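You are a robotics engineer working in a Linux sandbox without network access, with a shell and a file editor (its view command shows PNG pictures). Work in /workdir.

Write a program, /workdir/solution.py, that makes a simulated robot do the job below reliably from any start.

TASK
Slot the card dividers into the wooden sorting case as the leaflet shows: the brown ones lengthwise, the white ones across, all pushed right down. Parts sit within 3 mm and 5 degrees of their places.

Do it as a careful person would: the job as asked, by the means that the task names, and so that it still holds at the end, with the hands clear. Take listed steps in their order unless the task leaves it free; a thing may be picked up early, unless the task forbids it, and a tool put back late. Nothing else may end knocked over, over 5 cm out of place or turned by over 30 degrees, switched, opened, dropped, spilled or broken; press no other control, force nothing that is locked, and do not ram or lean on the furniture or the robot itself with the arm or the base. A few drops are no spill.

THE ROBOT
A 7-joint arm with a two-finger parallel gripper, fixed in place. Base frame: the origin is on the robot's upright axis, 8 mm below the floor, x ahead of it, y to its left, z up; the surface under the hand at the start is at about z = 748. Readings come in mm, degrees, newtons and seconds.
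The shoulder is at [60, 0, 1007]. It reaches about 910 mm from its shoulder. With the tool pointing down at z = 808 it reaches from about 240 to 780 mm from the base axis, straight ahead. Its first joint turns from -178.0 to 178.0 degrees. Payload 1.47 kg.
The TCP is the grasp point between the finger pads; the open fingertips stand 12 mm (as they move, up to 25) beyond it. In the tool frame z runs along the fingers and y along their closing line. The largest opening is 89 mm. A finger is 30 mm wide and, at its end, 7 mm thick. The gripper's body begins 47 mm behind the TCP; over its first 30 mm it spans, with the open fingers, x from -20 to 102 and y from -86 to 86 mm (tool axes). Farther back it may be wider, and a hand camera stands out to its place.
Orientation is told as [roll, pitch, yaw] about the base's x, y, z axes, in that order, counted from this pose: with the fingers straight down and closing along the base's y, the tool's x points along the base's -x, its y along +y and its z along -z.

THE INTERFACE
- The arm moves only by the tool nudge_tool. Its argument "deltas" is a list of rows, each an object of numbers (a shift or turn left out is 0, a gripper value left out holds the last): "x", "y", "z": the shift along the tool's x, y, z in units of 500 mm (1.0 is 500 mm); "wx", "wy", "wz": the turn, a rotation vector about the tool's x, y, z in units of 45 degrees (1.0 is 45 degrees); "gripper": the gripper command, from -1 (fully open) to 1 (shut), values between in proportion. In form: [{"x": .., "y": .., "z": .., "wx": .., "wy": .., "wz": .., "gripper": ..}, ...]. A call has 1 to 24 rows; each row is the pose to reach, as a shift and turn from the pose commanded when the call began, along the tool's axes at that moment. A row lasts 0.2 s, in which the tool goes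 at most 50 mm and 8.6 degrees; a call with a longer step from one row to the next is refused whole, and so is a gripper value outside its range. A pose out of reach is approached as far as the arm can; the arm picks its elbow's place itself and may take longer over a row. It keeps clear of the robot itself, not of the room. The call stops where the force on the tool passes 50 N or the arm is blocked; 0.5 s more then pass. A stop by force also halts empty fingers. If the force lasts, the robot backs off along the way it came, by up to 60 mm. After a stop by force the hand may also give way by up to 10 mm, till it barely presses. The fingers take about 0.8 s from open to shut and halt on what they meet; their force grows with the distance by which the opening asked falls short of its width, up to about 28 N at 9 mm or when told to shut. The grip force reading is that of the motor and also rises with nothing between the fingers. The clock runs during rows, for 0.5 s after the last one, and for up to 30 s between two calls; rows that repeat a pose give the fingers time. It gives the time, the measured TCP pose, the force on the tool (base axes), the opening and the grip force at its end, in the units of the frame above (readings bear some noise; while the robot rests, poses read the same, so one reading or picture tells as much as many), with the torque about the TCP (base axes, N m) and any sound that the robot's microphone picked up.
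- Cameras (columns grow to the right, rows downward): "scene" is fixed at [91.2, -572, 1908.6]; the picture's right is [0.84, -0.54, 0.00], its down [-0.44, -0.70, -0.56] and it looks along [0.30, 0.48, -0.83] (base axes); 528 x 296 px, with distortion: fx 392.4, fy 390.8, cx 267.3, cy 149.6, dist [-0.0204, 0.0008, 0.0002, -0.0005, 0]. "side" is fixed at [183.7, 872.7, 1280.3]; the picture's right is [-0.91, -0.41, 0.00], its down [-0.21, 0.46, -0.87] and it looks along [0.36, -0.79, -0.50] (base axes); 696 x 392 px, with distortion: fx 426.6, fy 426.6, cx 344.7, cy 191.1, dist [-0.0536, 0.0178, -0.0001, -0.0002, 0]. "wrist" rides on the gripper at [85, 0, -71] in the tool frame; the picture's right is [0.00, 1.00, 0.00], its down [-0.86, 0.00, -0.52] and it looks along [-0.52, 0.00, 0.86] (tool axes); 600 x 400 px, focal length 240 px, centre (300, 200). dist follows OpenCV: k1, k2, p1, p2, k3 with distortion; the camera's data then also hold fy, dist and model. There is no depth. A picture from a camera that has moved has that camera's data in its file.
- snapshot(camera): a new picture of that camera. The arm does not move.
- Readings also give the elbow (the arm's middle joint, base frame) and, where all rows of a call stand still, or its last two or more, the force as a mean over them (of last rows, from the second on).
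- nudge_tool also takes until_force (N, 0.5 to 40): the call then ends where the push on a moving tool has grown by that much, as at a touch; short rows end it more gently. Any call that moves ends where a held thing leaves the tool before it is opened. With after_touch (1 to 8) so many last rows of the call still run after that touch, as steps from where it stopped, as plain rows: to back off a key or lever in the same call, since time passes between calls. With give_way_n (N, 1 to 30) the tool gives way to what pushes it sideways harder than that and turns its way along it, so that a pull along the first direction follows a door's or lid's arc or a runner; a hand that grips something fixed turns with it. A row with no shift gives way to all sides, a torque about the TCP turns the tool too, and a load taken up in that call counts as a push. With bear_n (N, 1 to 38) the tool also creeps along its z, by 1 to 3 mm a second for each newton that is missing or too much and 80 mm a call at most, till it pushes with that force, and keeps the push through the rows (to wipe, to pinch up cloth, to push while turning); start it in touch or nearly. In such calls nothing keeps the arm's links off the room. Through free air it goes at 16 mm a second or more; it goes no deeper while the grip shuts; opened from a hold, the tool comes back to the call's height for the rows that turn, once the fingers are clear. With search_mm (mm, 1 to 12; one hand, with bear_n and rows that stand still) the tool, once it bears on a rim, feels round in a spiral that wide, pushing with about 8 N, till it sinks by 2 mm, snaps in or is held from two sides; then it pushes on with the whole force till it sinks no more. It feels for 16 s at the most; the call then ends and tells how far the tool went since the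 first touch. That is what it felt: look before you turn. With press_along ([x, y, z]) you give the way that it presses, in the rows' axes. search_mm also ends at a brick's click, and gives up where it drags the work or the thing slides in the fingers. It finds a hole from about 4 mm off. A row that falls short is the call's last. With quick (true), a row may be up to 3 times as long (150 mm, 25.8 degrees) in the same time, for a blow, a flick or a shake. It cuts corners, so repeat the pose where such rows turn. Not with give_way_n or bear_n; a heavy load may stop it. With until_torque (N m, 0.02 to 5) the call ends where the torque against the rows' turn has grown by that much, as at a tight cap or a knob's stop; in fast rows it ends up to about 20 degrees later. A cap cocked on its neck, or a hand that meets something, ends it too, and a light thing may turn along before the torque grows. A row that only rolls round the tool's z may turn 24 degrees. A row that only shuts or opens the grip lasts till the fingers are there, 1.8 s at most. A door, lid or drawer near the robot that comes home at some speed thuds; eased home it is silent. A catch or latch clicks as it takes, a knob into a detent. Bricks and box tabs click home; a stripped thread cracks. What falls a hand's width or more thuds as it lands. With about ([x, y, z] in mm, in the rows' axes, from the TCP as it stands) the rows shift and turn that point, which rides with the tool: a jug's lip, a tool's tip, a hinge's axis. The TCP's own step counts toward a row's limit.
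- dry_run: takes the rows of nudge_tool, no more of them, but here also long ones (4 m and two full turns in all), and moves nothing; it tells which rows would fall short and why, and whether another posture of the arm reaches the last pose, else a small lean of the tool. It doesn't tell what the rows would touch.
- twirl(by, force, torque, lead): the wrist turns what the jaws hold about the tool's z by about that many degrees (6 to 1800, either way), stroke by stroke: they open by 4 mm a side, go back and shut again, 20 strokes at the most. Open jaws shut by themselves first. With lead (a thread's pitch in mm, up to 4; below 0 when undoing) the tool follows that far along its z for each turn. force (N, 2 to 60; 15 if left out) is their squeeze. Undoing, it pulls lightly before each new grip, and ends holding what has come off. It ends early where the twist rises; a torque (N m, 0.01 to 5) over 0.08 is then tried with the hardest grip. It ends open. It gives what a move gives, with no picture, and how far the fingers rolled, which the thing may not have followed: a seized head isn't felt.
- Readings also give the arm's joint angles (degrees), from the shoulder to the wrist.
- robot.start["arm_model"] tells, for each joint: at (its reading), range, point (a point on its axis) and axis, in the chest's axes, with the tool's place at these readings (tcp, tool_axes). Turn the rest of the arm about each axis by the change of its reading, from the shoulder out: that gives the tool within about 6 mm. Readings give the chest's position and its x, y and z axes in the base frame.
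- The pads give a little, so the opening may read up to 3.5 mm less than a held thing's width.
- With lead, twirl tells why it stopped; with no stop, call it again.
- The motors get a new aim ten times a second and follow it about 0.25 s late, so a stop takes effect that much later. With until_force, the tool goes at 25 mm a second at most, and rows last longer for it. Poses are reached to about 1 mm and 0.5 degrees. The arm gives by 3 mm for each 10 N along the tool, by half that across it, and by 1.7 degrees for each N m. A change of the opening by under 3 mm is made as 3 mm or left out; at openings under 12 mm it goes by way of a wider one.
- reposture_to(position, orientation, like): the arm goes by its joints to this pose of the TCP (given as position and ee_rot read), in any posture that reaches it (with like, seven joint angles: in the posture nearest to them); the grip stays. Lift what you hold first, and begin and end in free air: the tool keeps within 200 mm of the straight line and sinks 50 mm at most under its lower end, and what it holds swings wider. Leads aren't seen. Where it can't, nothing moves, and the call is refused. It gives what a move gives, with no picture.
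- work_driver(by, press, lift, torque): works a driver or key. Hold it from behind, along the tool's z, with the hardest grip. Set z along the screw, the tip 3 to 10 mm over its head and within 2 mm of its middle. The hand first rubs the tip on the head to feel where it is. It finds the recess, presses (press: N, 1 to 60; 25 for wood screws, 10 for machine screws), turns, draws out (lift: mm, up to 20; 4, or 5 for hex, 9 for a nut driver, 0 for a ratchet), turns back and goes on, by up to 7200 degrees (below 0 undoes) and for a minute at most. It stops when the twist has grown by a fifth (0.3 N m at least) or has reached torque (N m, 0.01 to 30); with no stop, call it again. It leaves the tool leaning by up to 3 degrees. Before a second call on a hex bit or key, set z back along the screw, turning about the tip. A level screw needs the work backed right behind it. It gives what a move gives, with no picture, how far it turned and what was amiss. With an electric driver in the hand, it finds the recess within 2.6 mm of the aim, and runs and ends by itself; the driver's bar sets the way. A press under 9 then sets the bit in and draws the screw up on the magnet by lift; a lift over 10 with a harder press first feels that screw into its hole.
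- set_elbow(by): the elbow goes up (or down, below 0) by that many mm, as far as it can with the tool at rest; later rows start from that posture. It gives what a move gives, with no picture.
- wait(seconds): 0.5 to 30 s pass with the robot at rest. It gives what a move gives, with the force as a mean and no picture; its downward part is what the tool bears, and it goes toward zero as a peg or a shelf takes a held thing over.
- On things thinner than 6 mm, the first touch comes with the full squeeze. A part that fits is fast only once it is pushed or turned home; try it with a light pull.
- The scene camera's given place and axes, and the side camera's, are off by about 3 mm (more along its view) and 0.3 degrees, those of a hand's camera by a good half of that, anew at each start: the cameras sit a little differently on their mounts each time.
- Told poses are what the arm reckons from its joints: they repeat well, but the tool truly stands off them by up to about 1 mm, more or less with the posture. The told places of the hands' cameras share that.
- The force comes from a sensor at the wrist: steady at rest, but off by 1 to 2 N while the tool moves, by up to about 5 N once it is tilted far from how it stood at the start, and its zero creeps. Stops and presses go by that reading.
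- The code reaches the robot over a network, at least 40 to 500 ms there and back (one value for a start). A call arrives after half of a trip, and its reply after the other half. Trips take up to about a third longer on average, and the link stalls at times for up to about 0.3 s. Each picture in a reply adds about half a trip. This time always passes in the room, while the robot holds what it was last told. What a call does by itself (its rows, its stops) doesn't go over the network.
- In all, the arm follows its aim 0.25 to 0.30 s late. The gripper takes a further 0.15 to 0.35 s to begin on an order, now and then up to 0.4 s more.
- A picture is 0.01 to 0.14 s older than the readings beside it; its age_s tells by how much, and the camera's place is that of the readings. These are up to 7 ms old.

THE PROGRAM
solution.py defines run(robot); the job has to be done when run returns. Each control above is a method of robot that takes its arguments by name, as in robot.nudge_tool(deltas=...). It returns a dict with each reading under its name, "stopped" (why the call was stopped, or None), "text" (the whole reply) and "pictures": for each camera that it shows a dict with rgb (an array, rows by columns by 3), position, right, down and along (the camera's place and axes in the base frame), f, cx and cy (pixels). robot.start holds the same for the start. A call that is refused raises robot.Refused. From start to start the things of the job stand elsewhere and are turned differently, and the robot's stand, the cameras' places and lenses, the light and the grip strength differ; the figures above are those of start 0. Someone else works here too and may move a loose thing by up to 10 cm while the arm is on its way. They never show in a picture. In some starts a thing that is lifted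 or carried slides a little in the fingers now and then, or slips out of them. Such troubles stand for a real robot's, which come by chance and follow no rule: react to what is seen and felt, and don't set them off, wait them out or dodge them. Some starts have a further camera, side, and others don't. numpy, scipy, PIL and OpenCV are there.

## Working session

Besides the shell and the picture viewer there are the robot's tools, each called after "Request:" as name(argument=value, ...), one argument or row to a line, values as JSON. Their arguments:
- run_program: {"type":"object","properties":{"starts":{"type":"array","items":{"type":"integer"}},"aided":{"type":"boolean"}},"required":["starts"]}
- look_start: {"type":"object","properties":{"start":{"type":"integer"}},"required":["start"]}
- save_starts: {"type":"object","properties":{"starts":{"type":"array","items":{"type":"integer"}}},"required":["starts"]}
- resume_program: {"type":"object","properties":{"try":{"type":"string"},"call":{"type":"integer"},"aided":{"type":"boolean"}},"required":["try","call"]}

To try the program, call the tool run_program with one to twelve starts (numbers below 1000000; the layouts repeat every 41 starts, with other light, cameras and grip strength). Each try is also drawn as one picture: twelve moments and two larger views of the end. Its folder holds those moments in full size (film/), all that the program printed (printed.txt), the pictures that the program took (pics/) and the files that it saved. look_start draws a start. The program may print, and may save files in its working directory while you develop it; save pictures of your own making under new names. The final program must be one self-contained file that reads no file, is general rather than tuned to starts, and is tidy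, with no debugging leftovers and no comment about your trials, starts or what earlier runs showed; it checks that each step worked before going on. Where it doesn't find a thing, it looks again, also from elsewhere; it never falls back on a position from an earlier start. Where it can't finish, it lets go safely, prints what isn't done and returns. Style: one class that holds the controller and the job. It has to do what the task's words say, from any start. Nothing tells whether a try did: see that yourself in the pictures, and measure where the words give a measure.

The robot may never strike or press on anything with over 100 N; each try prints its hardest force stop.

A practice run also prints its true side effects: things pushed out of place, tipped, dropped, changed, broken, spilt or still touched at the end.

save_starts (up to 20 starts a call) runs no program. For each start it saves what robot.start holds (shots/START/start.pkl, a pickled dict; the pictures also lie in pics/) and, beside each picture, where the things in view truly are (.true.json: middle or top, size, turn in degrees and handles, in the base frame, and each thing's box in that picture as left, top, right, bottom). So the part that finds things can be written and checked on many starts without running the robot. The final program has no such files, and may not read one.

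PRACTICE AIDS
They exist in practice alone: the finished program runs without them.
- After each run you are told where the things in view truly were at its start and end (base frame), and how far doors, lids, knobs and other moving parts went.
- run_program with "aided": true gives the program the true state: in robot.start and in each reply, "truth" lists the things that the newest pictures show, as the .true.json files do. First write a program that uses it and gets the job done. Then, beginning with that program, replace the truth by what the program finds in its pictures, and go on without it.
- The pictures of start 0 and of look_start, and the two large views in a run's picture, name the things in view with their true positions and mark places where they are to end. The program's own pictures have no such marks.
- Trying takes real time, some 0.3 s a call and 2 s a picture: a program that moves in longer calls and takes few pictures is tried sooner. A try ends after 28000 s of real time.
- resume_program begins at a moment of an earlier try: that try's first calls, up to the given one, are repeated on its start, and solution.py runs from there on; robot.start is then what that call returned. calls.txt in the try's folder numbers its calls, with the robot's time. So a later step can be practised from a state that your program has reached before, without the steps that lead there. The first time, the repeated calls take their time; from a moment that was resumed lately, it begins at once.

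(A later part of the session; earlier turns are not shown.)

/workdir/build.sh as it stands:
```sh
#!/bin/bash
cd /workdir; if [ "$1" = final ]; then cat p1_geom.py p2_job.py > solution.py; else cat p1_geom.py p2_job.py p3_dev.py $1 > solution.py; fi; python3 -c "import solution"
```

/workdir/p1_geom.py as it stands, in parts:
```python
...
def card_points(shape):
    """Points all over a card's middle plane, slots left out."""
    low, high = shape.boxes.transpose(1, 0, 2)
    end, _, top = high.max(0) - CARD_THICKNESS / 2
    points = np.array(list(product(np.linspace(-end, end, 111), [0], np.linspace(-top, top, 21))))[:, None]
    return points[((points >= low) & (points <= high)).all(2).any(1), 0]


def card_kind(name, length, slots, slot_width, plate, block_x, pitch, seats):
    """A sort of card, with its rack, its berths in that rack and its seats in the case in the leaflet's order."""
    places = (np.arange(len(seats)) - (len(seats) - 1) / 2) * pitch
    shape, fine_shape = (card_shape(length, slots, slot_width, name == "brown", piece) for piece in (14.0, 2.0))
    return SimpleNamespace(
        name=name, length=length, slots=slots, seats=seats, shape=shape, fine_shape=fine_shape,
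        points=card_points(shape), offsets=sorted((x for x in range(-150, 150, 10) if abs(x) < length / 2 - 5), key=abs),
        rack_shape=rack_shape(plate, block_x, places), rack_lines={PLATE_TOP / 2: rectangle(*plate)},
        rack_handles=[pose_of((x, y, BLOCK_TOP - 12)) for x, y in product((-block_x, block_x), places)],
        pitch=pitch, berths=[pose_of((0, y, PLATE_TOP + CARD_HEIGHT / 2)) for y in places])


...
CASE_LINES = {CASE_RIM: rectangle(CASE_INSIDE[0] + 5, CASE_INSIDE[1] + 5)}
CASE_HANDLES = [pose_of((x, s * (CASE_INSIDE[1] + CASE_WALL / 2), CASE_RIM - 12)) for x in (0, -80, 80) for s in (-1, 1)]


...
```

```bash
cd /workdir && sed -n 1,420p p2_job.py
```

```text
# ---------------------------------------------------------------- the job

TABLE_GUESS = 742.0
FULL_OPENING, NARROW_OPENING = 89.0, 14.0
REACH = 641.0   # from the shoulder to the wrist's middle, a little short of full stretch
HOVER_HEIGHT, CARRY_HEIGHT, OVERVIEW_HEIGHT = 135.0, 170.0, 330.0   # of the TCP over the table
GRIP_DEPTHS = (50, 33, 22, 14, 8)   # how far the fingers reach over a card's top edge, the safest first
TOUCH_FORCE, PRESS_FORCE, SLIDE_FORCE = 4.5, 10.0, 18.0


class DividerJob:
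    """Drives the arm, keeps track of the case, the racks and the card in work, and does the job."""

    def __init__(self, robot):
        start = robot.start
        self.robot, self.reading = robot, start
        self.shoulder = np.add(start["chest position"], start["arm_model"]["point"][0])
        self.aim = np.r_[start["position"], start["ee_rot"]].astype(float)
        self.aim[5] = nearest(self.aim[5], self.facing(self.aim[:3]) - start["joint angles"][6])
        self.camera = np.linalg.inv(self.hand()) @ make_view(start["pictures"]["wrist"]).told
        self.mount = np.eye(4)
        self.table = TABLE_GUESS
        self.case = make_holder("case", CASE_SHAPE, CASE_LINES, CASE_HANDLES, 40.0, [])
        self.racks = {kind.name: make_holder(f"{kind.name} rack", kind.rack_shape, kind.rack_lines, kind.rack_handles,
                                             kind.pitch, [(kind, berth) for berth in kind.berths])
                      for kind in (BROWN, WHITE)}
        self.bystanders = []
        self.card = None    # the card in work, with its kind and its seat
        self.held = None    # its pose in the hand's frame while the fingers have it by its faces

    # ------------------------------------------------------------ reach and room

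    def hand(self):
        return pose_of(self.aim[:3], *self.aim[3:])

    def facing(self, position):
        """The yaw at which the last joint stands in the middle of its range, with the camera on the far side."""
        return heading(position - self.shoulder) - 180

    def stretch(self, hand):
        """How far the wrist's middle is from the shoulder with the hand at this pose."""
        to_wrist = hand[:3, 3] + 247 * hand[:3, 2] - self.shoulder
        along = to_wrist @ hand[:3, 2]
        return np.hypot(along, np.linalg.norm(to_wrist - along * hand[:3, 2]) - 76)

    def reachable(self, hand, limit=REACH):
        """Whether the hand can get to this pose and straight up from it."""
        turn = nearest(heading(hand[:3, 0]) - self.facing(hand[:3, 3]), 0)
        return abs(turn) < 150 and max(self.stretch(hand), self.stretch(self.at_height(hand, HOVER_HEIGHT))) < limit

    def within_reach(self, hand):
        """The pose, drawn in towards the robot as far as the arm's length and the leaflet ask."""
        inward = unit((self.shoulder - hand[:3, 3]) * (1, 1, 0))
        poses = (shifted(hand, inward * by) for by in range(0, 600, 2))
        return next((pose for pose in poses if self.stretch(pose) < REACH
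                     and clearances(to_base(pose, hand_points(45)), self.bystanders).min() > 7), hand)

    def at_height(self, pose, height):
        return shifted(pose, (self.table + height - pose[2, 3]) * Z)

    def upright(self, hand):
        """The pose turned on the spot so that the held card, or else the hand, stands upright."""
        held = np.eye(4) if self.held is None else self.held
        level = pose_of(yaw=heading((hand @ held)[:3, 0])) @ np.linalg.inv(held)
        return shifted(level, (hand - level)[:3, 3])

    def both_ways(self, pose):
        """A pose and its half turn about its z; first the one with x towards the robot."""
        return sorted((pose, pose @ pose_of(yaw=180)), key=lambda way: way[:2, 0] @ (way[:3, 3] - self.shoulder)[:2])

    def holders(self):
        return [holder for holder in (self.case, *self.racks.values()) if holder.pose is not None]

    def obstacles(self):
        return [body_at(TABLE_SHAPE, pose_of(self.table * Z))] + self.holders() + self.bystanders

    def has_room(self, hands, gap, *more):
        """Whether the hand, at each of these poses, keeps clear of everything on the table."""
        return all(clearances(points, [body]).min() > 1.2
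                   for points in (to_base(hand, hand_points(gap)) for hand in hands)
                   for body in (*self.obstacles(), *more))

    def card_clearances(self, pose):
        return clearances(to_base(pose, self.card.kind.points), self.obstacles())

    # ------------------------------------------------------------ moving

    def aim_of(self, hand):
        aim = np.r_[hand[:3, 3], Rotation.from_matrix(hand[:3, :3]).as_euler("xyz", degrees=True)]
        aim[5] = nearest(aim[5], self.facing(aim[:3]))
        return aim

    def rows(self, aims):
        units = np.outer((500, np.pi / 4), (-1, 1, -1)).ravel()
        twists = [twist_between(self.hand(), pose_of(aim[:3], *aim[3:])) / units for aim in aims]
        return [dict(zip(("x", "y", "z", "wx", "wy", "wz"), twist.tolist())) for twist in twists]

    def send(self, aims, opening=None, **options):
        """Runs one call through these aims, and notes where a held card gets lost. False where it ended early."""
        grip = {} if opening is None else {"gripper": float(1 - 2 * opening / FULL_OPENING)}
        self.reading = self.robot.nudge_tool(deltas=[row | grip for row in self.rows(aims)], **options)
        measured = np.r_[self.reading["position"], nearest(np.array(self.reading["ee_rot"]), aims[len(aims) // 2][3:])]
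        done = not self.reading["stopped"] and "out of reach" not in self.reading["text"]
        trust = 1.0 if not done or "bear_n" in options else 0.5 * (np.linalg.norm(self.reading["force"]) < 1.5)
        self.aim = aims[-1] + trust * (measured - aims[-1])
        if self.held is not None:
            self.card.pose = self.hand() @ self.held
            if self.reading["finger_gap"] < 1.2:
                self.held = None
        return done

    def move(self, hand, opening=None, step=40.0, **options):
        """Goes straight to the pose, step mm a row. False where it fell short."""
        goal = self.aim_of(hand)
        way = np.abs(goal - self.aim)
        count = int(max(np.linalg.norm(way[:3]) / step, way[3:].sum() / 8)) + 1
        aims = np.linspace(self.aim, goal, count + 1)[1:]
        return all(self.send(part, opening, **options) for part in np.array_split(aims, (count + 21) // 22))

    def feel(self, hand, step=5.0, force=TOUCH_FORCE):
        """Goes slowly to the pose and stops at a touch. True where it got there untouched."""
        return self.move(hand, step=step, until_force=force)

    def set_opening(self, opening):
        self.send([self.aim], opening)

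    def rise(self, height=CARRY_HEIGHT):
        """Goes straight up to that height over the table, drawing in only where the arm is too short."""
        for level, step in ((min(height, HOVER_HEIGHT), 15.0), (height, 40.0)):
            if self.aim[2] < self.table + level - 3:
                self.move(self.within_reach(self.at_height(self.hand(), level)), step=step)

    def hover(self, hand, height=CARRY_HEIGHT, opening=None):
        """Goes up, and then over to the place above this pose. It leans far only on the spot, or the wrist flips."""
        self.rise(height)
        goal = self.within_reach(self.at_height(hand, height))
        for retry in (False, True):
            self.pass_upright(self.hand())
            if retry or self.held is None and self.is_twisted():
                self.untwist()
            self.pass_upright(goal)
            if self.move(goal, opening) or self.reading["stopped"] or np.abs(self.aim - self.aim_of(goal)).max() < 8:
                return
        raise RuntimeError("the arm can't reach far enough")

    def pass_upright(self, hand):
        if self.upright(hand)[:3, 2] @ hand[:3, 2] < 0.88:
            self.move(self.within_reach(self.upright(hand)))

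    def is_twisted(self):
        _, _, upper_arm_roll, _, forearm_roll, wrist_bend, _ = self.reading["joint angles"]
        return abs(upper_arm_roll) > 60 or abs(forearm_roll) > 90 or wrist_bend < -30

    def untwist(self):
        """Brings the arm back into its plain elbow-up posture, high over the table."""
        for _ in range(8):
            self.rise(OVERVIEW_HEIGHT + 60)
        azimuth = heading(self.aim[:3] - self.shoulder)
        place = self.at_height(pose_of(self.shoulder, yaw=azimuth) @ pose_of(450 * X), OVERVIEW_HEIGHT + 60)[:3, 3]
        self.reading = self.robot.reposture_to(position=place.tolist(), orientation=[0, 0, nearest(azimuth - 180, 0)],
                                               like=[azimuth, 0, 0, 95, 0, 90, 0])
        self.aim = np.r_[place, 0, 0, azimuth - 180]

    def touch(self, spot, force):
        """Presses the shut fingertips down at a pose. Gives how far above it they met something."""
        hand = shifted(spot, fingertip(0) * Z)
        self.hover(hand, HOVER_HEIGHT, 0)
        self.set_opening(0)
        if self.feel(shifted(hand, 12 * Z)) or force > TOUCH_FORCE:
            self.feel(shifted(hand, -12 * Z), 3.0, force)
        return self.reading["position"][2] - hand[2, 3]

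    # ------------------------------------------------------------ seeing

    def scene(self, but=None):
        loose = [self.card] if self.card and self.card.located else []
        return [body for body in self.holders() + loose if body is not but]

    def look(self):
        """A view from the hand's camera, with the fingers blanked out."""
        self.send([self.aim])
        view = make_view(self.robot.snapshot(camera="wrist")["pictures"]["wrist"])
        view.pose = view.told @ self.mount
        view.hand = view.told @ np.linalg.inv(self.camera)
        view.free[int(view.centre[1] + 0.72 * view.focal[1]):] = 0
        for outline, span in finger_pieces(self.reading["finger_gap"]):
            blank_out(view, to_base(view.hand, [(x, y, z) for x in span for y, z in outline]))
        if self.held is not None:
            self.fit_held_card(view)
        return view

    def overview(self, azimuth, radius):
        place = self.shoulder + radius * pose_of(yaw=azimuth)[:3, 0]
        self.hover(pose_of(place, pitch=25, yaw=azimuth - 180), OVERVIEW_HEIGHT)
        return self.look()

    def look_round(self, pose, back=-15.0):
        """Three views of a pose, a quarter turn apart, with the fingers straight down and this far back from it."""
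        views = []
        middle = nearest(heading(pose[:3, 0]), self.facing(pose[:3, 3]), 90)
        for turn in sorted((-90, 0, 90), reverse=bool(self.aim[5] > middle)):
            hand = pose_of(pose[:3, 3], yaw=middle + turn) @ pose_of(-back * X)
            self.hover(hand, CARRY_HEIGHT + abs(turn) / 3, FULL_OPENING if self.held is None else None)
            views.append(self.look())
        return views

    def search(self, holder, views, around, reach, rise=0.0):
        """The support and the pose that suit the holder best near a place; rise is the doubt in its height."""
        others = self.scene(but=holder)

        def fitted(pose, seen_in, span):
            trial = body_at(holder.shape, pose)
            if any(np.linalg.norm((pose - other.pose)[:2, 3]) < 170 for other in self.holders() if other is not holder):
                return 0.0, pose
            snap_to_edges(seen_in, trial, others, spread(span, span, rise, 0, 0, span / 3), 7 if rise else 9)
            refine(seen_in, trial, others, spread(3, 3, rise + 0.05, 0.01, 0.01, 1), widths=(1.4, 0.9, 0.7))
            return support(views, trial, others), trial.pose

        trials = [fitted(pose, [view], 7) for view in views
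                  for pose in outline_matches(view, holder.lines, self.table, around, reach, 4)]
        if holder.pose is not None:
            score, pose = fitted(holder.pose, views, 4)
            trials.append((score + 0.03, pose))
        best = best_of(trials)
        for _ in range(4 if len(views) > 1 and best[0] else 0):
            steps = [fitted(best[1] @ pose_of(holder.pitch * way), views, 3) for way in (0 * X, X, -X, Y, -Y)]
            best = best_of(steps)
            if best is steps[0]:
                break
        return best

    def find(self, holder, views, azimuth, rise=0.0):
        """Finds the holder in the views, adding further overviews until it shows."""
        further = [(azimuth + turn, radius) for radius in (520, 420) for turn in (0, 25, -25, 50, -50)]
        for count, extra in enumerate([None] + further):
            if extra:
                views.append(self.overview(*extra))
            around = self.shoulder + 550 * pose_of(yaw=extra[0] if extra else azimuth)[:3, 0]
            score, pose = self.search(holder, views, around, 480, rise)
            if score > max(0.62 - 0.04 * count, 0.48):
                holder.pose = pose
                return
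        raise RuntimeError(f"the {holder.name} is nowhere to be seen")

    def survey(self):
        """Finds the case, the racks and the leaflet, the table's height and the true seat of the hand's camera."""
        scene = make_view(self.robot.start["pictures"]["scene"])
        eye, sight = scene.pose[:3, 3], scene.pose[:3, 2]
        azimuth = heading(eye + sight * (self.table - eye[2]) / sight[2] - self.shoulder)
        views = [self.overview(azimuth + turn, 500) for turn in (-20, 20, 0)]
        self.find(self.case, views, azimuth, rise=16)
        self.table = self.case.pose[2, 3]
        views += self.look_round(self.case.pose)
        self.case.pose = self.search(self.case, views[-3:], self.case.pose[:3, 3], 130, rise=6)[1]
        self.mount = fit_mount(views, [self.case])
        self.table = self.case.pose[2, 3]
        for rack in self.racks.values():
            self.find(rack, views, azimuth)
        self.mount = fit_mount(views, self.holders())
        self.table = self.case.pose[2, 3]
        self.sound_floor()
        row = heading((self.racks["brown"].pose - self.racks["white"].pose)[:3, 3])
        self.bystanders = find_leaflet(scene, self.case.pose[:3, 3], nearest(row + 90, azimuth, 180))

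    def sound_floor(self):
        """Touches the case's floor, to bring heights as they are seen into line with heights as they are felt."""
        error = self.touch(self.both_ways(shifted(self.case.pose, CASE_FLOOR * Z))[0], TOUCH_FORCE)
        if abs(error) < 5:
            self.table += error
            self.mount = np.linalg.inv(self.camera) @ shifted(self.camera @ self.mount, error * Z)
        for holder in self.holders():
            holder.pose = self.at_height(holder.pose, 0)

    def track(self, holder, view):
        """Brings the holder's pose up to date, looking round where it has been moved. True where it has stayed."""
        before = holder.pose
        score, pose = self.search(holder, [view], before[:3, 3], 130)
        if score > 0.52 and np.linalg.norm((pose - before)[:3, 3]) < 5:
            holder.pose = same_way_round(pose, before)
            return True
        self.find(holder, self.look_round(before), heading(before[:3, 3] - self.shoulder))
        holder.pose = same_way_round(holder.pose, before)
        return False

    def fit_held_card(self, view):
        """Reads from its top edge how far the card has slid and tipped in the fingers, then blanks it out."""
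        def fitted(slide):
            trial = body_at(self.card.kind.fine_shape, shifted(view.hand @ self.held, -slide * Z))
            snap_to_edges([view], trial, [], spread(0, 1, 5, 0, 6, 0), 11)
            snap_to_edges([view], trial, [], spread(3, 0, 0, 0, 0, 0), 25)
            return refine([view], trial, [], spread(1.5, 0.5, 5, 0.1, 2, 0.3)) - 0.001 * slide, trial.pose

        score, pose = best_of(map(fitted, (0, 7, 16, 27, 40)))
        change = twist_between(view.hand @ self.held, pose)
        if score > 0.6:
            self.held = twisted(self.held, change * (np.abs(change) > spread(2, np.inf, 2.5, np.inf, 1.5, np.inf)))
        top = [(x, y, CARD_HEIGHT / 2) for x in np.linspace(-0.5, 0.5, 60) * self.card.kind.length for y in (-2, 2)]
        blank_out(view, to_base(view.hand @ self.held, top))

    def search_card(self, views):
        """The support and the pose, in any attitude, that suit the loose card best."""
        kind, scene = self.card.kind, self.holders()

        def fitted(pose):
            trial = body_at(kind.shape, pose)
            snap_to_edges(views, trial, scene, spread(2, 3, 3, 4, 1, 1), 3)
            refine(views, trial, scene, spread(5, 5, 5, 5, 3, 3), widths=(2.5, 1.8, 1.3, 1, 0.8, 0.7))
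            room = self.card_clearances(trial.pose)
            sunk_or_afloat = 0.12 * np.clip(abs(room.min() - 1.5) - 1.5, 0, 2) + 2 * np.mean(room < -0.3)
            return support(views, trial, scene, lambda *seen: face_shown(*seen) / 4) - sunk_or_afloat, trial.pose

        free = [holder.pose @ place
                for holder, places in ((self.case, kind.seats), (self.racks[kind.name], kind.berths))
                for place in free_places(holder, places)]
        best = best_of(map(fitted, card_guesses(views, kind, scene, self.table) + free))
        nudges = [pose_of(by * way) for way, sizes in ((X, (0, 6, -6, 40, -40, 80, -80)), (Y, (3, -3)), (Z, (4, -4)))
                  for by in sizes] + [pose_of(roll=roll) for roll in (12, -12, 180)]
        for _ in range(2):
            best = best_of([best] + [fitted(best[1] @ nudge) for nudge in nudges])
        return best

    def find_card(self):
        """Looks for the loose card from several sides, first where it was last known to be."""
        card, rack = self.card, self.racks[self.card.kind.name]
        card.located = False
        between = shifted(rack.pose, (self.case.pose - rack.pose)[:3, 3] / 2)
        spots = [card.pose] + [spot @ pose_of(by * X, yaw=by / 4)
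                               for by in (0, -120, 120, 60) for spot in (between, self.case.pose, rack.pose)]
        views = []
        for _ in range(len(spots)):
            spot = spots.pop(0)
            views = self.look_round(pose_of(spot[:3, 3], yaw=heading(spot[:3, 0]) + 45), 25) + views[:3]
            for holder in (self.case, rack):
                score, pose = self.search(holder, views[:3], holder.pose[:3, 3], 130)
                if score > max(0.45, support(views[:3], holder, self.holders())
                               + np.interp(np.linalg.norm((pose - holder.pose)[:3, 3]), (0, 20), (0, 0.1))):
                    holder.pose = same_way_round(pose, holder.pose)
            score, pose = self.search_card(views)
            if score > 0.5 and np.linalg.norm((pose - spot)[:2, 3]) > 75:
                spots.insert(0, pose)
            elif score > 0.58:
                unmoved = np.linalg.norm((pose - card.lay_at)[:3, 3]) < 4
                card.pose, card.located, card.setbacks = pose, True, card.setbacks + 1 if unmoved else 0
                return
        raise RuntimeError(f"a {card.kind.name} divider fell and is nowhere to be seen")

    def card_is_in_seat(self):
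        """Whether the loose card stands in a free seat, though perhaps not right down; that then becomes its own."""
        for seat in free_places(self.case, self.card.kind.seats):
            pose = self.case.pose @ seat
            if (np.abs(twist_between(pose, same_way_round(self.card.pose, pose))) < spread(3, 3, 28, 10, 5, 3)).all():
                self.card.seat = seat
                return True
        return False

    # ------------------------------------------------------------ planning
    # A plan holds an opening and the way, a list of poses, along which the hand feels in from above.

    def face_grips(self, pose, depths, action=None):
        """Plans to take a card at this pose by its faces at the top edge, the safest first.

        Where it lies too flat for the hand, the fingers pinch it aslant and tip it up on its bottom edge.
        """
        half, kind = CARD_HEIGHT / 2, self.card.kind
        for depth, tip, card in product(depths, (0, 12, 25, 35, 45, 55), self.both_ways(pose)):
            lean = np.degrees(np.arctan2(card[2, 1], card[2, 2]))
            if not -6 <= abs(lean) - tip <= 58 or tip and depth > 25:
                continue
            halfway, raised = (card @ pose_of(-half * Z, roll=-np.sign(lean) * angle) @ pose_of(half * Z)
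                               for angle in (tip / 2, tip))
            if tip and min(self.card_clearances(stage).min() for stage in (halfway, raised)) < -1:
                continue
            slant = np.cos(np.radians(tip))
            gap = max(NARROW_OPENING, round((depth * np.sin(np.radians(tip)) + CARD_THICKNESS) / slant + 6))
            lowering = to_base(card, (half - depth / 2 / slant) * Z) - to_base(raised, (half - depth / 2) * Z)
            for offset, tilt in product(kind.offsets, (0, 12, 25, -20)):
                grip = pose_of((offset, 0, half - depth), pitch=tilt) @ pose_of(fingertip(gap) * Z)
                hand = shifted(raised @ grip, lowering)
                entry = hand @ pose_of((depth + 8) * Z)
                approach = [hand, hand @ pose_of(depth / 2 * Z), entry, shifted(entry, 15 * Z)]
                if (self.reachable(hand) and self.reachable(entry)
                        and self.has_room(approach, gap, body_at(kind.shape, pose))
                        and self.has_room([hand], gap // 2) and self.has_room([hand, raised @ grip], CARD_THICKNESS)
                        and self.suits_seat(grip, depth)):
                    yield SimpleNamespace(gap=gap, way=[entry, hand], after=raised, travel=-lowering, action=action)

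    def edge_holds(self, pose, farthest):
        """Plans to lift a card that lies about flat, with no room under it, lightly by its long edges."""
        gap = CARD_HEIGHT + 6
        for offset, roll in product((x for x in self.card.kind.offsets if abs(x) <= farthest), (0, 8, -8)):
            for spot in self.both_ways(pose @ pose_of(offset * X, roll=roll - 90 * np.sign(pose[2, 1]))):
                hand = spot @ pose_of((fingertip(gap) + 1.5 - CARD_HEIGHT / 2 * np.radians(abs(roll))) * Z)
                if hand[2, 2] > 0.6 and self.reachable(hand) and self.has_room([hand], gap):
                    yield SimpleNamespace(gap=gap, way=[hand @ pose_of(10 * Z)], action=self.lift_by_edges)

    def slides(self):
        """Plans to push the loose card along what it rests on, the shortest first; sideways only where it lies flat."""
        pose, kind = self.card.pose, self.card.kind
        rims = [kind.length / 2 * X] + [CARD_HEIGHT / 2 * Z] * bool(abs(pose[2, 1]) > 0.95)
        ground = np.concatenate([to_base(body.pose, body.shape.middle) for body in self.holders() + self.bystanders])
        least = min(self.card_clearances(pose).min(), 0) - 0.5
        for distance, rim, sign in product((15, 30, 45, 60, 80, 100, 125, 150), rims, (1, -1)):
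            edge = to_base(pose, sign * rim)
            frame = pose_of(edge, yaw=heading(pose[:3, 3] - edge))
            steps = np.outer(range(distance + 5, -1, -5), frame[:3, 0])
            after = shifted(pose, steps[1])
            resting = to_base(after, kind.points)[self.card_clearances(after) < 3.5]
            if (min(inside_hull(ground, after[:3, 3]), inside_hull(resting, after[:3, 3])) < 5
                    or any(self.card_clearances(shifted(pose, step)).min() < least for step in steps)):
                continue
            for low, side, yaw in product((4, 1, 0.5, 0, -0.5, -1), (0, 8, -8), (90, -90)):
                hand = frame @ pose_of((-13, side, fingertip(0) - low), yaw=yaw)
                hands = [shifted(hand, step) for step in steps]
                if all(map(self.reachable, hands)) and self.has_room(hands, 0):
                    yield SimpleNamespace(gap=0, way=[shifted(hand, -0.7 * Z)], after=after, action=self.push,
                                          travel=(distance + 6) * frame[:3, 0])
                    break
```

```bash
cd /workdir && sed -n 420,660p p2_job.py
```

```text
    def clearings(self):
        """Plans to slide the case or a rack a little away from the loose card, to make room for the fingers."""
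        gap, across = 28, unit(np.cross(self.card.pose[:3, 0], Z))
        racks = sorted(self.racks.values(), key=lambda rack: np.linalg.norm((rack.pose - self.card.pose)[:3, 3]))
        for holder, distance in product([self.case] + racks, (36, 28, 20)):
            away = across * np.sign(across @ (holder.pose - self.card.pose)[:3, 3])
            travel = distance * away - holder.aside
            others = [other for other in self.holders() + self.bystanders if other is not holder]
            if travel @ away < 15 or clearances(to_base(holder.pose, holder.shape.middle) + travel, others).min() < 1:
                continue
            for handle in holder.handles:
                for hand in self.both_ways(shifted(holder.pose @ handle, fingertip(gap) * Z)):
                    if self.reachable(hand) and self.has_room([hand, shifted(hand, 20 * Z)], gap, self.card):
                        yield SimpleNamespace(gap=gap, way=[hand], holder=holder, travel=travel, action=self.make_room)

    def plans(self):
        """All plans for the loose card: a grip on its faces, else a step that leads towards one."""
        pose = self.card.pose
        yield from self.face_grips(pose, GRIP_DEPTHS, self.lift_by_faces)
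        slides = list(self.slides())
        yield from (plan for plan in slides if any(self.face_grips(plan.after, [14])))
        yield from self.face_grips(pose, [5], self.lift_by_faces)
        yield from self.face_grips(pose @ pose_of(roll=180), (14, 8, 5), self.turn_over)
        yield from self.edge_holds(pose, 50)
        yield from self.clearings()
        yield from (plan for plan in slides if any(self.edge_holds(plan.after, 30)))
        yield from self.edge_holds(pose, 120)
        yield from slides

    def reaches_seat(self, hand):
        plain = self.at_height(self.case.pose @ self.card.seat, HOVER_HEIGHT)
        return self.reachable(hand, max(REACH, self.stretch(plain) + 2))

    def suits_seat(self, grip, depth):
        """Whether a card so gripped can be seated; from a shallow grip it may be let go early and pressed home."""
        hand = self.hand_at_seat(np.linalg.inv(grip))
        return self.reaches_seat(hand) and self.has_room([shifted(hand, 26 * (depth < 25) * Z)], NARROW_OPENING)

    def hand_at_seat(self, held):
        """The hand's pose with a card, held like this, in its seat."""
        hands = [seat @ np.linalg.inv(held) for seat in self.both_ways(self.case.pose @ self.card.seat)]
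        return next(filter(self.reaches_seat, hands), hands[0])

    def arm_can_follow(self, plan):
        """Asks the robot whether its arm can take the plan's way; a wide turn of the hand is made beforehand."""
        aims = [self.aim_of(hand) for hand in [self.at_height(plan.way[0], HOVER_HEIGHT)] + plan.way]
        if abs(aims[0][5] - self.aim[5]) > 90:
            self.hover(pose_of(aims[0][:3], yaw=aims[0][5]))
        return "short by" not in self.robot.dry_run(deltas=self.rows(aims))["text"]

    def best_plan(self):
        """The first plan that the arm can follow, or a later one where tries have left the card as it lay."""
        plans = list(islice(filter(self.arm_can_follow, self.plans()), 1 + 4 * self.card.setbacks ** 2))
        if not plans:
            raise RuntimeError(f"a {self.card.kind.name} divider lies where the fingers can't get at it")
        return plans[-1]

    # ------------------------------------------------------------ taking a card

    def choose_card(self, kind):
        """Makes the card of this kind that stands nearest to the case the one in work, after a close look."""
        rack, seat = self.racks[kind.name], free_places(self.case, kind.seats)[0]
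        berth = min((rack.cards[0][1], rack.cards[-1][1]),
                    key=lambda place: np.linalg.norm((rack.pose @ place - self.case.pose)[:3, 3]))
        for _ in range(3):
            self.hover(self.both_ways(rack.pose @ berth)[0], HOVER_HEIGHT, 45)
            if self.track(rack, self.look()):
                break
        stocked(rack, [card for card in rack.cards if card[1] is not berth])
        self.card = body_at(kind.shape, rack.pose @ berth, kind=kind, seat=seat, berth=berth,
                            located=True, lay_at=rack.pose @ berth, setbacks=0)

    def carry_out(self, plan):
        """Feels in along the plan's way and acts, or backs out where the fingers meet something."""
        self.card.lay_at = self.card.pose
        self.hover(plan.way[0], max(HOVER_HEIGHT, plan.way[0][2, 3] - self.table + 30), plan.gap)
        self.set_opening(plan.gap)
        if all(map(self.feel, plan.way)):
            plan.action(plan)
        else:
            self.back_out(plan.gap)

    def back_out(self, opening):
        """Sets the opening and draws the hand back along its fingers."""
        self.set_opening(opening)
        self.held = None
        self.move(self.hand() @ pose_of(58 * Z), step=15)

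    def lift_by_faces(self, plan):
        self.set_opening(0)
        if np.linalg.norm(plan.travel) > 1:
            self.move(shifted(self.hand(), plan.travel), step=5)
            self.set_opening(0)
        if not 1.2 < self.reading["finger_gap"] < 5:
            self.back_out(plan.gap)
            return
        self.held = np.linalg.inv(self.hand()) @ plan.after
        self.held[1, 3] = 0
        self.card.taken_at, self.card.located, self.card.setbacks = self.hand(), False, -1
        self.rise(max(CARRY_HEIGHT, self.aim[2] - self.table + 105))

    def turn_over(self, plan):
        """Lifts a card that shows only its bottom edge, and lays it down so that its top edge can be taken."""
        self.lift_by_faces(plan)
        if self.held is not None:
            self.lay_on_case(self.held @ pose_of(roll=180), 40, 45)

    def lift_by_edges(self, plan):
        """Closes the fingers just far enough to carry the card, and moves it to where its faces can be taken."""
        self.feel(plan.way[0] @ pose_of(-14 * Z), 2.5)
        self.move(self.hand() @ pose_of((fingertip(CARD_HEIGHT) - fingertip(plan.gap)) * Z))
        self.set_opening(CARD_HEIGHT - 1)
        self.lay_on_case(np.linalg.inv(self.hand()) @ self.card.pose, 0, plan.gap + 4)

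    def lay_on_case(self, held, slope, opening):
        """Sets the card down across the case, on its top edge and sloping this much, so that it comes to lie flat."""
        top = (CASE_FLOOR + CARD_HEIGHT if self.case.cards else CASE_RIM) + CARD_THICKNESS / 2
        half = CARD_HEIGHT / 2
        self.rise(CARRY_HEIGHT)
        for x, yaw, roll in product((122, -122, 0, 60, -60), (90, -90), (90, -90)):
            flat = self.case.pose @ pose_of((x, 12, top), roll=roll, yaw=yaw)
            hand = flat @ pose_of(half * Z, roll=np.sign(roll) * slope) @ pose_of(-half * Z) @ np.linalg.inv(held)
            if (self.reachable(hand) and self.has_room([shifted(hand, 6 * Z)], opening)
                    and any(self.face_grips(flat, [14])) and self.arm_can_follow(SimpleNamespace(way=[hand]))):
                self.hover(hand)
                self.feel(shifted(hand, -18 * Z), 4.0)
                self.back_out(opening)
                self.card.pose = flat
                return
        raise RuntimeError("there is no place to lay a fallen divider down")

    def make_room(self, plan):
        self.set_opening(0)
        self.feel(shifted(self.hand(), plan.travel), force=SLIDE_FORCE)
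        travel = (self.hand() - plan.way[0])[:3, 3] * (1, 1, 0)
        plan.holder.pose, plan.holder.aside = shifted(plan.holder.pose, travel), plan.holder.aside + travel
        self.card.setbacks = -1
        self.back_out(plan.gap)

    def push(self, plan):
        self.feel(shifted(self.hand(), plan.travel), force=SLIDE_FORCE)
        self.move(shifted(self.hand(), -3 * unit(plan.travel)))
        self.back_out(0)
        self.card.pose = plan.after

    # ------------------------------------------------------------ seating a card

    def insert(self):
        """Carries the held card to its seat, lowers it until it bottoms and lets go. True where it is right down."""
        for _ in range(3):
            if self.held is not None:
                self.hover(self.hand_at_seat(self.held) @ pose_of(20 * X))
            if self.held is None:
                return False
            short = self.lower_card() if self.track(self.case, self.look()) else None
            if short is not None and (short > -4 or self.track(self.case, self.look())):
                self.back_out(NARROW_OPENING)
                return abs(short) < 1.5 or self.press_card()
        self.put_back()
        return False

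    def put_back(self):
        """Sets a card that is still held down where it was taken up."""
        if self.held is not None:
            self.hover(self.card.taken_at)
            self.feel(self.card.taken_at)
            self.back_out(NARROW_OPENING)

    def lower_card(self):
        """Feels the card down into its slots. Gives how far above its seat it stopped; None if it isn't in them."""
        for along, across in ((0, 0), (1.2, 0), (-1.2, 0), (0, 1.5), (0, -1.5), (2.5, 0), (-2.5, 0), (4, 0), (-4, 0)):
            if self.held is None:
                break
            goal = shifted(self.hand_at_seat(self.held), (self.case.pose @ self.card.seat)[:3, :2] @ (along, across))
            if along or across:
                self.move(shifted(self.hand(), 8 * Z))
                self.move(self.at_height(goal, self.aim[2] - self.table))
            else:
                self.feel(shifted(goal, (CARD_HEIGHT + 8) * Z))
            self.feel(shifted(goal, -9 * Z), 3.3)
            short = self.reading["position"][2] - goal[2, 3]
            if short < 30:
                return short
        return None

    def press_card(self):
        """Presses on the middle of the card's top edge. True where that is then as low as it should be."""
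        top = self.both_ways(self.case.pose @ self.card.seat)[0] @ pose_of(CARD_HEIGHT / 2 * Z, yaw=30)
        return abs(self.touch(top, PRESS_FORCE)) < 2

    def card_shows_in_seat(self):
        """Looks at the seat from one side."""
        card = self.card
        aside = 60 * unit((self.case.pose @ (card.kind.seats[-1] - card.kind.seats[0]))[:3, 3])
        self.hover(shifted(self.both_ways(self.case.pose @ card.seat)[0], aside), opening=45)
        view = self.look()
        card.pose, card.located = self.case.pose @ card.seat, True
        return (self.track(self.case, view)
                and refine([view], card, [self.case], spread(0.7, 0.5, 0.3, 1, 0.1, 0.2)) > 0.55)

    def fill(self, kind):
        """Brings one card to the next free seat, going after it wherever it falls."""
        self.choose_card(kind)
        for _ in range(14):
            self.carry_out(self.best_plan())
            if self.insert() and self.card_shows_in_seat():
                break
            self.find_card()
            if self.card_is_in_seat() and self.press_card():
                break
        else:
            raise RuntimeError(f"a {kind.name} divider could not be brought to its place")
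        stocked(self.case, self.case.cards + [(kind, self.card.seat)])
        self.card = None

    def leave(self):
        """Lets go of everything and takes the hand clear."""
        try:
            self.put_back()
            self.rise(OVERVIEW_HEIGHT)
        except (RuntimeError, self.robot.Refused) as reason:
            print(f"The hand could not be taken clear, as {reason}.")

    def run(self):
        try:
            self.survey()
            for kind in (BROWN, WHITE):
                for _ in kind.seats:
                    self.fill(kind)
        except (RuntimeError, self.robot.Refused) as reason:
            brown, white = (len(free_places(self.case, kind.seats)) for kind in (BROWN, WHITE))
            print(f"Not done: {brown} brown and {white} white dividers are not in the case, as {reason}.")
        self.leave()


def run(robot):
    DividerJob(robot).run()
```

```bash
cd /workdir && sed -n 330,402p p1_geom.py; cat p3_dev.py; awk 'length>120{print FILENAME": "FNR": "length}' p1_geom.py p2_job.py; python3 -m pyflakes --version; cat rep.py
```

```text
    values = cv2.remap(image, grid, None, how).reshape(-1, *image.shape[2:])
    return values[:count].reshape(pixels.shape[:-1] + image.shape[2:])


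def blank_out(view, points):
    """Leaves the outline round these points out of the view."""
    ahead = points[to_local(view.pose, points)[:, 2] > 8]
    if len(ahead) > 2:
        hull = cv2.convexHull(np.rint(project(view, ahead)).astype(np.int32))
        cv2.fillConvexPoly(view.free, hull, 0)
        cv2.polylines(view.free, [hull], True, 0, 9)


def in_picture(view, points):
    return sample(view.free, project(view, points), cv2.INTER_NEAREST) > 0


def hidden(eye, points, body):
    """Which of the points the body hides from the eye."""
    start = to_local(body.pose, eye)
    rays = (to_local(body.pose, points) - start + 1e-6).astype(np.float32)
    low, high = (body.shape.boxes + [[0.2], [-0.2]] - start).astype(np.float32).transpose(1, 2, 0)
    enter, leave = 0, 1 - 1 / np.linalg.norm(rays, axis=1, keepdims=True)
    for k in range(3):
        a, b = low[k] / rays[:, k:k + 1], high[k] / rays[:, k:k + 1]
        enter, leave = np.maximum(enter, np.minimum(a, b)), np.minimum(leave, np.maximum(a, b))
    return (enter < leave).any(1)


def visible_edges(view, body, scene):
    """Middles and half lengths of the body's edge pieces that the view shows."""
    shape, eye = body.shape, view.pose[:3, 3]
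    sight = to_local(body.pose, eye) - shape.middle
    facing = ((sight * shape.first).sum(1) > 0) | ((sight * shape.second).sum(1) > 0)
    points = to_base(body.pose, shape.middle)
    keep = np.flatnonzero(facing & in_picture(view, points))
    for other in [body] + [other for other in scene if other is not body]:
        keep = keep[~hidden(eye, points[keep], other)]
    return points[keep], shape.half[keep] @ body.pose[:3, :3].T


def probe_edges(view, body, scene, reach):
    """Looks across each visible edge piece, reach pixels either way, for steps in colour."""
    points, half = visible_edges(view, body, scene)
    if len(points) < 4:
        return None
    middle = project(view, points)
    along = (project(view, points + half) - project(view, points - half)) / 2
    across = unit(along)[:, ::-1] * (1, -1)
    offsets = np.arange(-reach - 1, reach + 1.1, 0.5)
    grid = (middle[:, None, None] + np.linspace(-0.7, 0.7, 6)[:, None, None] * along[:, None, None]
            + offsets[:, None] * across[:, None, None])
    grid = np.clip(grid, 1, np.array(view.free.shape[::-1]) - 2)
    profile = ndimage.gaussian_filter1d(sample(view.rgb, grid, cv2.INTER_CUBIC).mean(1), 0.8, axis=1)
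    linear = np.abs(profile) ** 2.2
    step = np.linalg.norm(linear[:, 2:] - linear[:, :-2], axis=2)
    before, here, after = step[:, :-2], step[:, 1:-1], step[:, 2:]
    light = ndimage.uniform_filter1d(profile.mean(2), 9, axis=1)[:, 2:-2]
    contrast = ((profile[:, 3:-1] - profile[:, 1:-3]) ** 2).sum(2)
    strength = np.where((here > before) & (here >= after), contrast / (contrast + (3 + 0.06 * light) ** 2), 0)
    place = offsets[2:-2] + 0.25 * np.clip((after - before) / np.maximum(2 * here - before - after, 1e-6), -1, 1)
    gain = np.stack([((project(view, points + 0.1 * axis) - middle) * across).sum(1) / 0.1 for axis in (X, Y, Z)], 1)
    weight = np.clip(np.linalg.norm(along, axis=1) / 4, 0, 1)
    return SimpleNamespace(points=points, half=half, gain=gain, weight=weight, strength=strength, place=place)


def leverage(probe, pose):
    """Pixels that each piece moves across its edge for a twist of the body along the pose's axes."""
    gain = probe.gain @ pose[:3, :3]
    return np.hstack([gain, np.cross(to_local(pose, probe.points), gain)])


def best_steps(probe, width):


# ================= DEV HARNESS =================
import pickle, time, traceback
np.set_printoptions(suppress=True, linewidth=200, precision=2)
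def ps(P): return np.r_[P[:3,3],Rotation.from_matrix(P[:3,:3]).as_euler('xyz',degrees=True)].round(1)
class Spy:
    def __init__(s, robot): s.r=robot; s.start=robot.start; s.Refused=robot.Refused; s.truth=robot.start.get('truth'); s.n=0; s.calls=0
    def __getattr__(s, name):
        f=getattr(s.r,name)
        def g(**kw):
            r=f(**kw); s.calls+=1
            if name=='snapshot': s.truth=r.get('truth'); s.n+=1
            elif r.get('stopped') and ('until_force' not in kw or 'left the' in r['stopped']) or 'out of reach' in r['text']: s.job.note('  >>',str(r.get('stopped'))[11:45],'REACH' if 'out of reach' in r['text'] else '',r.get('position'),r.get('ee_rot'))
            return r
        return g
class Dev(DividerJob):
    def __init__(s, robot):
        s.log=[]; s.out=open('dev.txt','w'); r=Spy(robot); r.job=s; super().__init__(r)
    def note(s,*a): print('%.0f c%d p%d'%(s.reading['time_s'],s.robot.calls,len(s.log)-1),*a,file=s.out,flush=True)
    def state(s):
        return dict(mount=s.mount,table=s.table,held=None if s.held is None else s.held.copy(),card=s.card and (s.card.kind.name,s.card.pose,s.card.seat,s.card.berth,s.card.located),leaflet=[b.pose for b in s.bystanders],aim=s.aim.copy(),
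                    holders=[(h.pose,[(k.name,p) for k,p in h.cards]) for h in (s.case,*s.racks.values())],camera=s.camera,shoulder=s.shoulder)
    def look(s):
        import sys
        st=s.state(); v=super().look()
        s.log.append(dict(st,tag=sys._getframe(1).f_code.co_name,n=s.robot.n,truth=s.robot.truth,gap=s.reading['finger_gap'],hand=v.hand,calls=s.robot.calls))
        pickle.dump(s.log,open('log.pkl','wb'))
        if s.held is not None and s.robot.truth:
            c=(v.hand@s.held)[:3,3]; t=min(s.robot.truth,key=lambda t:np.linalg.norm(t['centre']-c))
            s.note('held',ps(s.held),'true',to_local(v.hand,t['centre']).round(1),t.get('tilt'))
        elif s.held is not None: s.note('held',ps(s.held))
        return v
    def search(s,holder,views,*a,**k):
        t0=time.process_time(); r=super().search(holder,views,*a,**k)
        s.note('search',holder.name,len(views),round(r[0],2),'' if r[1] is None else ps(r[1]) if holder.pose is None else ps(np.linalg.inv(holder.pose)@r[1]),'%.1fs'%(time.process_time()-t0)); return r
    def best_plan(s):
        p=super().best_plan(); s.note_plan(p); return p
    def lower_card(s):
        s.stops=[]; r=super().lower_card(); s.note('lowered',None if r is None else round(r,1),s.stops); return r
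    def feel(s,hand,step=5.0,*a,**k):
        r=super().feel(hand,step,*a,**k)
        if step==3.3: s.stops.append(round(s.reading['position'][2]-hand[2,3]-9))
        return r
    def note_plan(s,p):
        g=np.linalg.inv(s.card.pose)@p.way[-1]
        s.note('plan',p.action.__name__,p.gap,'hand',ps(np.linalg.inv(s.both_ways(p.after)[0])@p.way[-1]) if 'faces' in p.action.__name__ or 'turn' in p.action.__name__ else ps(g),to_local(s.card.pose,s.card.pose[:3,3]+p.travel).round() if p.gap==0 else '')
    def touch(s,*a):
        r=super().touch(*a); s.note('touch',round(r,1)); return r
    def search_card(s,views):
        t0=time.process_time(); r=super().search_card(views); e=''
        if s.robot.truth:
            t=min(s.robot.truth,key=lambda t:np.linalg.norm(t['centre']-r[1][:3,3])); e=to_local(r[1],t['centre']).round()
        s.note('CARD',s.card.kind.name,round(r[0],2),ps(shifted(r[1],-s.table*Z)).round(),'err',e,'%.0fs'%(time.process_time()-t0)); return r
    def card_shows_in_seat(s):
        r=super().card_shows_in_seat()
        if not r: s.note('NOTSHOWN')
        return r
    def untwist(s):
        a=np.round(s.reading['joint angles']); super().untwist(); s.note('UNTWIST',a,np.round(s.reading['joint angles']),s.reading['stopped'])
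    def choose_card(s,k):
        super().choose_card(k); a=np.round(s.reading['joint angles'])
        if abs(a[2])>30 or abs(a[4])>30: s.note('JOINTS',a)
    def arm_can_follow(s,p):
        r=super().arm_can_follow(p)
        if not r: s.nofollow=getattr(s,'nofollow',0)+1
        return r
def restore(j,l):
    K={'brown':BROWN,'white':WHITE}; same=lambda k,p:next(q for q in K[k].seats+K[k].berths if np.allclose(p,q))
    for k in ('mount','table','held','camera','shoulder'): setattr(j,k,l[k])
    for h,(P,c) in zip((j.case,*j.racks.values()),l['holders']): h.pose=P; stocked(h,[(K[k],same(k,p)) for k,p in c])
    j.bystanders=[body_at(leaflet_shape(),p) for p in l.get('leaflet',[])]
    c=l['card']
    if c and len(c)>2: j.card=body_at(K[c[0]].shape,c[1],kind=K[c[0]],seat=same(c[0],c[2]),berth=same(c[0],c[3]),located=c[4],setbacks=0)
def run(robot,cls=None):
    j=(cls or Dev)(robot)
    try: j.run()
    except Exception: j.note(traceback.format_exc()); print('CRASH')
    j.note('END',len(j.case.cards),'leaflet',len(j.bystanders),'nofollow',getattr(j,'nofollow',0))
p1_geom.py: 207: 121
p1_geom.py: 221: 121
import sys,glob,re,numpy as np
for d in sorted(sum([glob.glob('runs/'+a+'*') for a in sys.argv[1:]],[])):
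    L=open(d+'/dev.txt').read().split('\n'); o=[]; lo=1
    for l in L:
        w=l.split()
        if len(w)<4: 
            if l: o.append(l)
            continue
        if w[3]=='search':
            m=re.search(r' (\d+) (\d\.\d+)',l); n,q=int(m[1]),float(m[2])
            if n==1: lo=min(lo,q)
            a=np.array(re.findall(r'\[(.*?)\]',l+'[0]')[0].split(),float)
            if w[2] not in('p2','p5') and (q<(.7 if n==1 else .5) or np.abs(a[:2]).max()>4): o.append(l)
        elif w[3]=='lowered':
            if len(w)>6 or w[4]=='None' or abs(float(w[4]))>1.5: o.append(l)
        elif w[3]=='insert':
            if w[4] not in('0','1.2','-1.2') or w[5]!='0': o.append(l)
        elif w[3]=='held':
            a=[np.array(x.split(),float) for x in re.findall(r'\[(.*?)\]',l)]
            if len(a)>1 and (np.abs(a[0][:3]-a[1])>(2.5,2.5,4)).any() or len(a)>1 and w[-1] not in '012': o.append(l)
        elif w[3]=='plan':
            a=np.array(re.findall(r'\[(.*?)\]',l)[0].split(),float)
            if w[4]!='lift_by_faces' or a[2]>9 or abs(a[0])>15: o.append(l)
        elif w[3]=='touch':
            if abs(float(w[4]))>1.4: o.append(l)
        elif w[3]!='.': o.append(l)
    t=' | '.join(re.sub(' +',' ',' '.join(x.split()[1 if 'DROP' in x or '>>' in x or len(x.split())<4 or x[0]==' ' else 3:])) for x in o)
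    t=re.sub(r'(\d)\.(?=[ \]])',r'\1',t).replace('[ ','[').replace(' ]',']').replace('-0 ','0 ').replace('-0]','0]').replace('plan ','').replace('lift_by_','').replace(' hand','')
    t=re.sub(r' err \[-?[012] -?[012] -?[012]\]','',t); t=re.sub(r' \ds','',t); t=re.sub(r'CARD (\w)\w+ (\S+) \[\S+ \S+ (\S+ \S+ \S+) \S+\]',r'\1 \2 [\3]',t)
    print(d[5:],'low',lo,re.sub(r'\| (c\d+ p\d+ (DROP|>>))',r'\n \1',t))
python3.13: No module named pyflakes
```

```bash
cd /workdir && python3 - <<'E'
s=open('p1_geom.py').read()
s=s.replace('''        points=card_points(shape), offsets=sorted((x for x in range(-150, 150, 10) if abs(x) < length / 2 - 5), key=abs),
''','''        points=card_points(shape), offsets=sorted(offsets, key=abs),
''')
s=s.replace('''    return SimpleNamespace(
        name=name, length=length''','''    offsets = [x for x in range(-150, 150, 10) if abs(x) < length / 2 - 5]
    return SimpleNamespace(
        name=name, length=length''')
s=s.replace('''CASE_RIM - 12)) for x in (0, -80, 80) for s in (-1, 1)]''','''CASE_RIM - 12))
                for x in (0, -80, 80) for s in (-1, 1)]''')
open('p1_geom.py','w').write(s)
E
./build.sh final; awk 'length>120{print FILENAME": "FNR": "length}' solution.py
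python3 - <<'E'
import ast,re,collections
src=open('/workdir/solution.py').read(); t=ast.parse(src)
names=[]
for n in ast.walk(t):
    if isinstance(n,(ast.FunctionDef,ast.ClassDef)): names.append(n.name)
    if isinstance(n,(ast.Import,ast.ImportFrom)): names+= [a.asname or a.name for a in n.names]
for n in t.body:
    if isinstance(n,ast.Assign):
        names+=[x.id for x in ast.walk(n.targets[0]) if isinstance(x,ast.Name)]
for n in names:
    c=len(re.findall(r'\b'+n+r'\b',src))
    if c<2: print('unused',n)
# unused locals / args
for f in ast.walk(t):
    if isinstance(f,ast.FunctionDef):
        st={x.id for x in ast.walk(f) if isinstance(x,ast.Name) and isinstance(x.ctx,ast.Store)}|{a.arg for a in f.args.args}
        ld={x.id for x in ast.walk(f) if isinstance(x,ast.Name) and isinstance(x.ctx,ast.Load)}
        u=st-ld-{'_','self'}
        if u: print(f.name,u)
print([n.name for n in t.body if isinstance(n,ast.ClassDef)])
E
grep -n "open(\|pickle\|truth\|print(" solution.py; wc -l solution.py
```

```text
unused __init__
['DividerJob']
1306:            print(f"The hand could not be taken clear, as {reason}.")
1316:            print(f"Not done: {brown} brown and {white} white dividers are not in the case, as {reason}.")
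1321 solution.py
```

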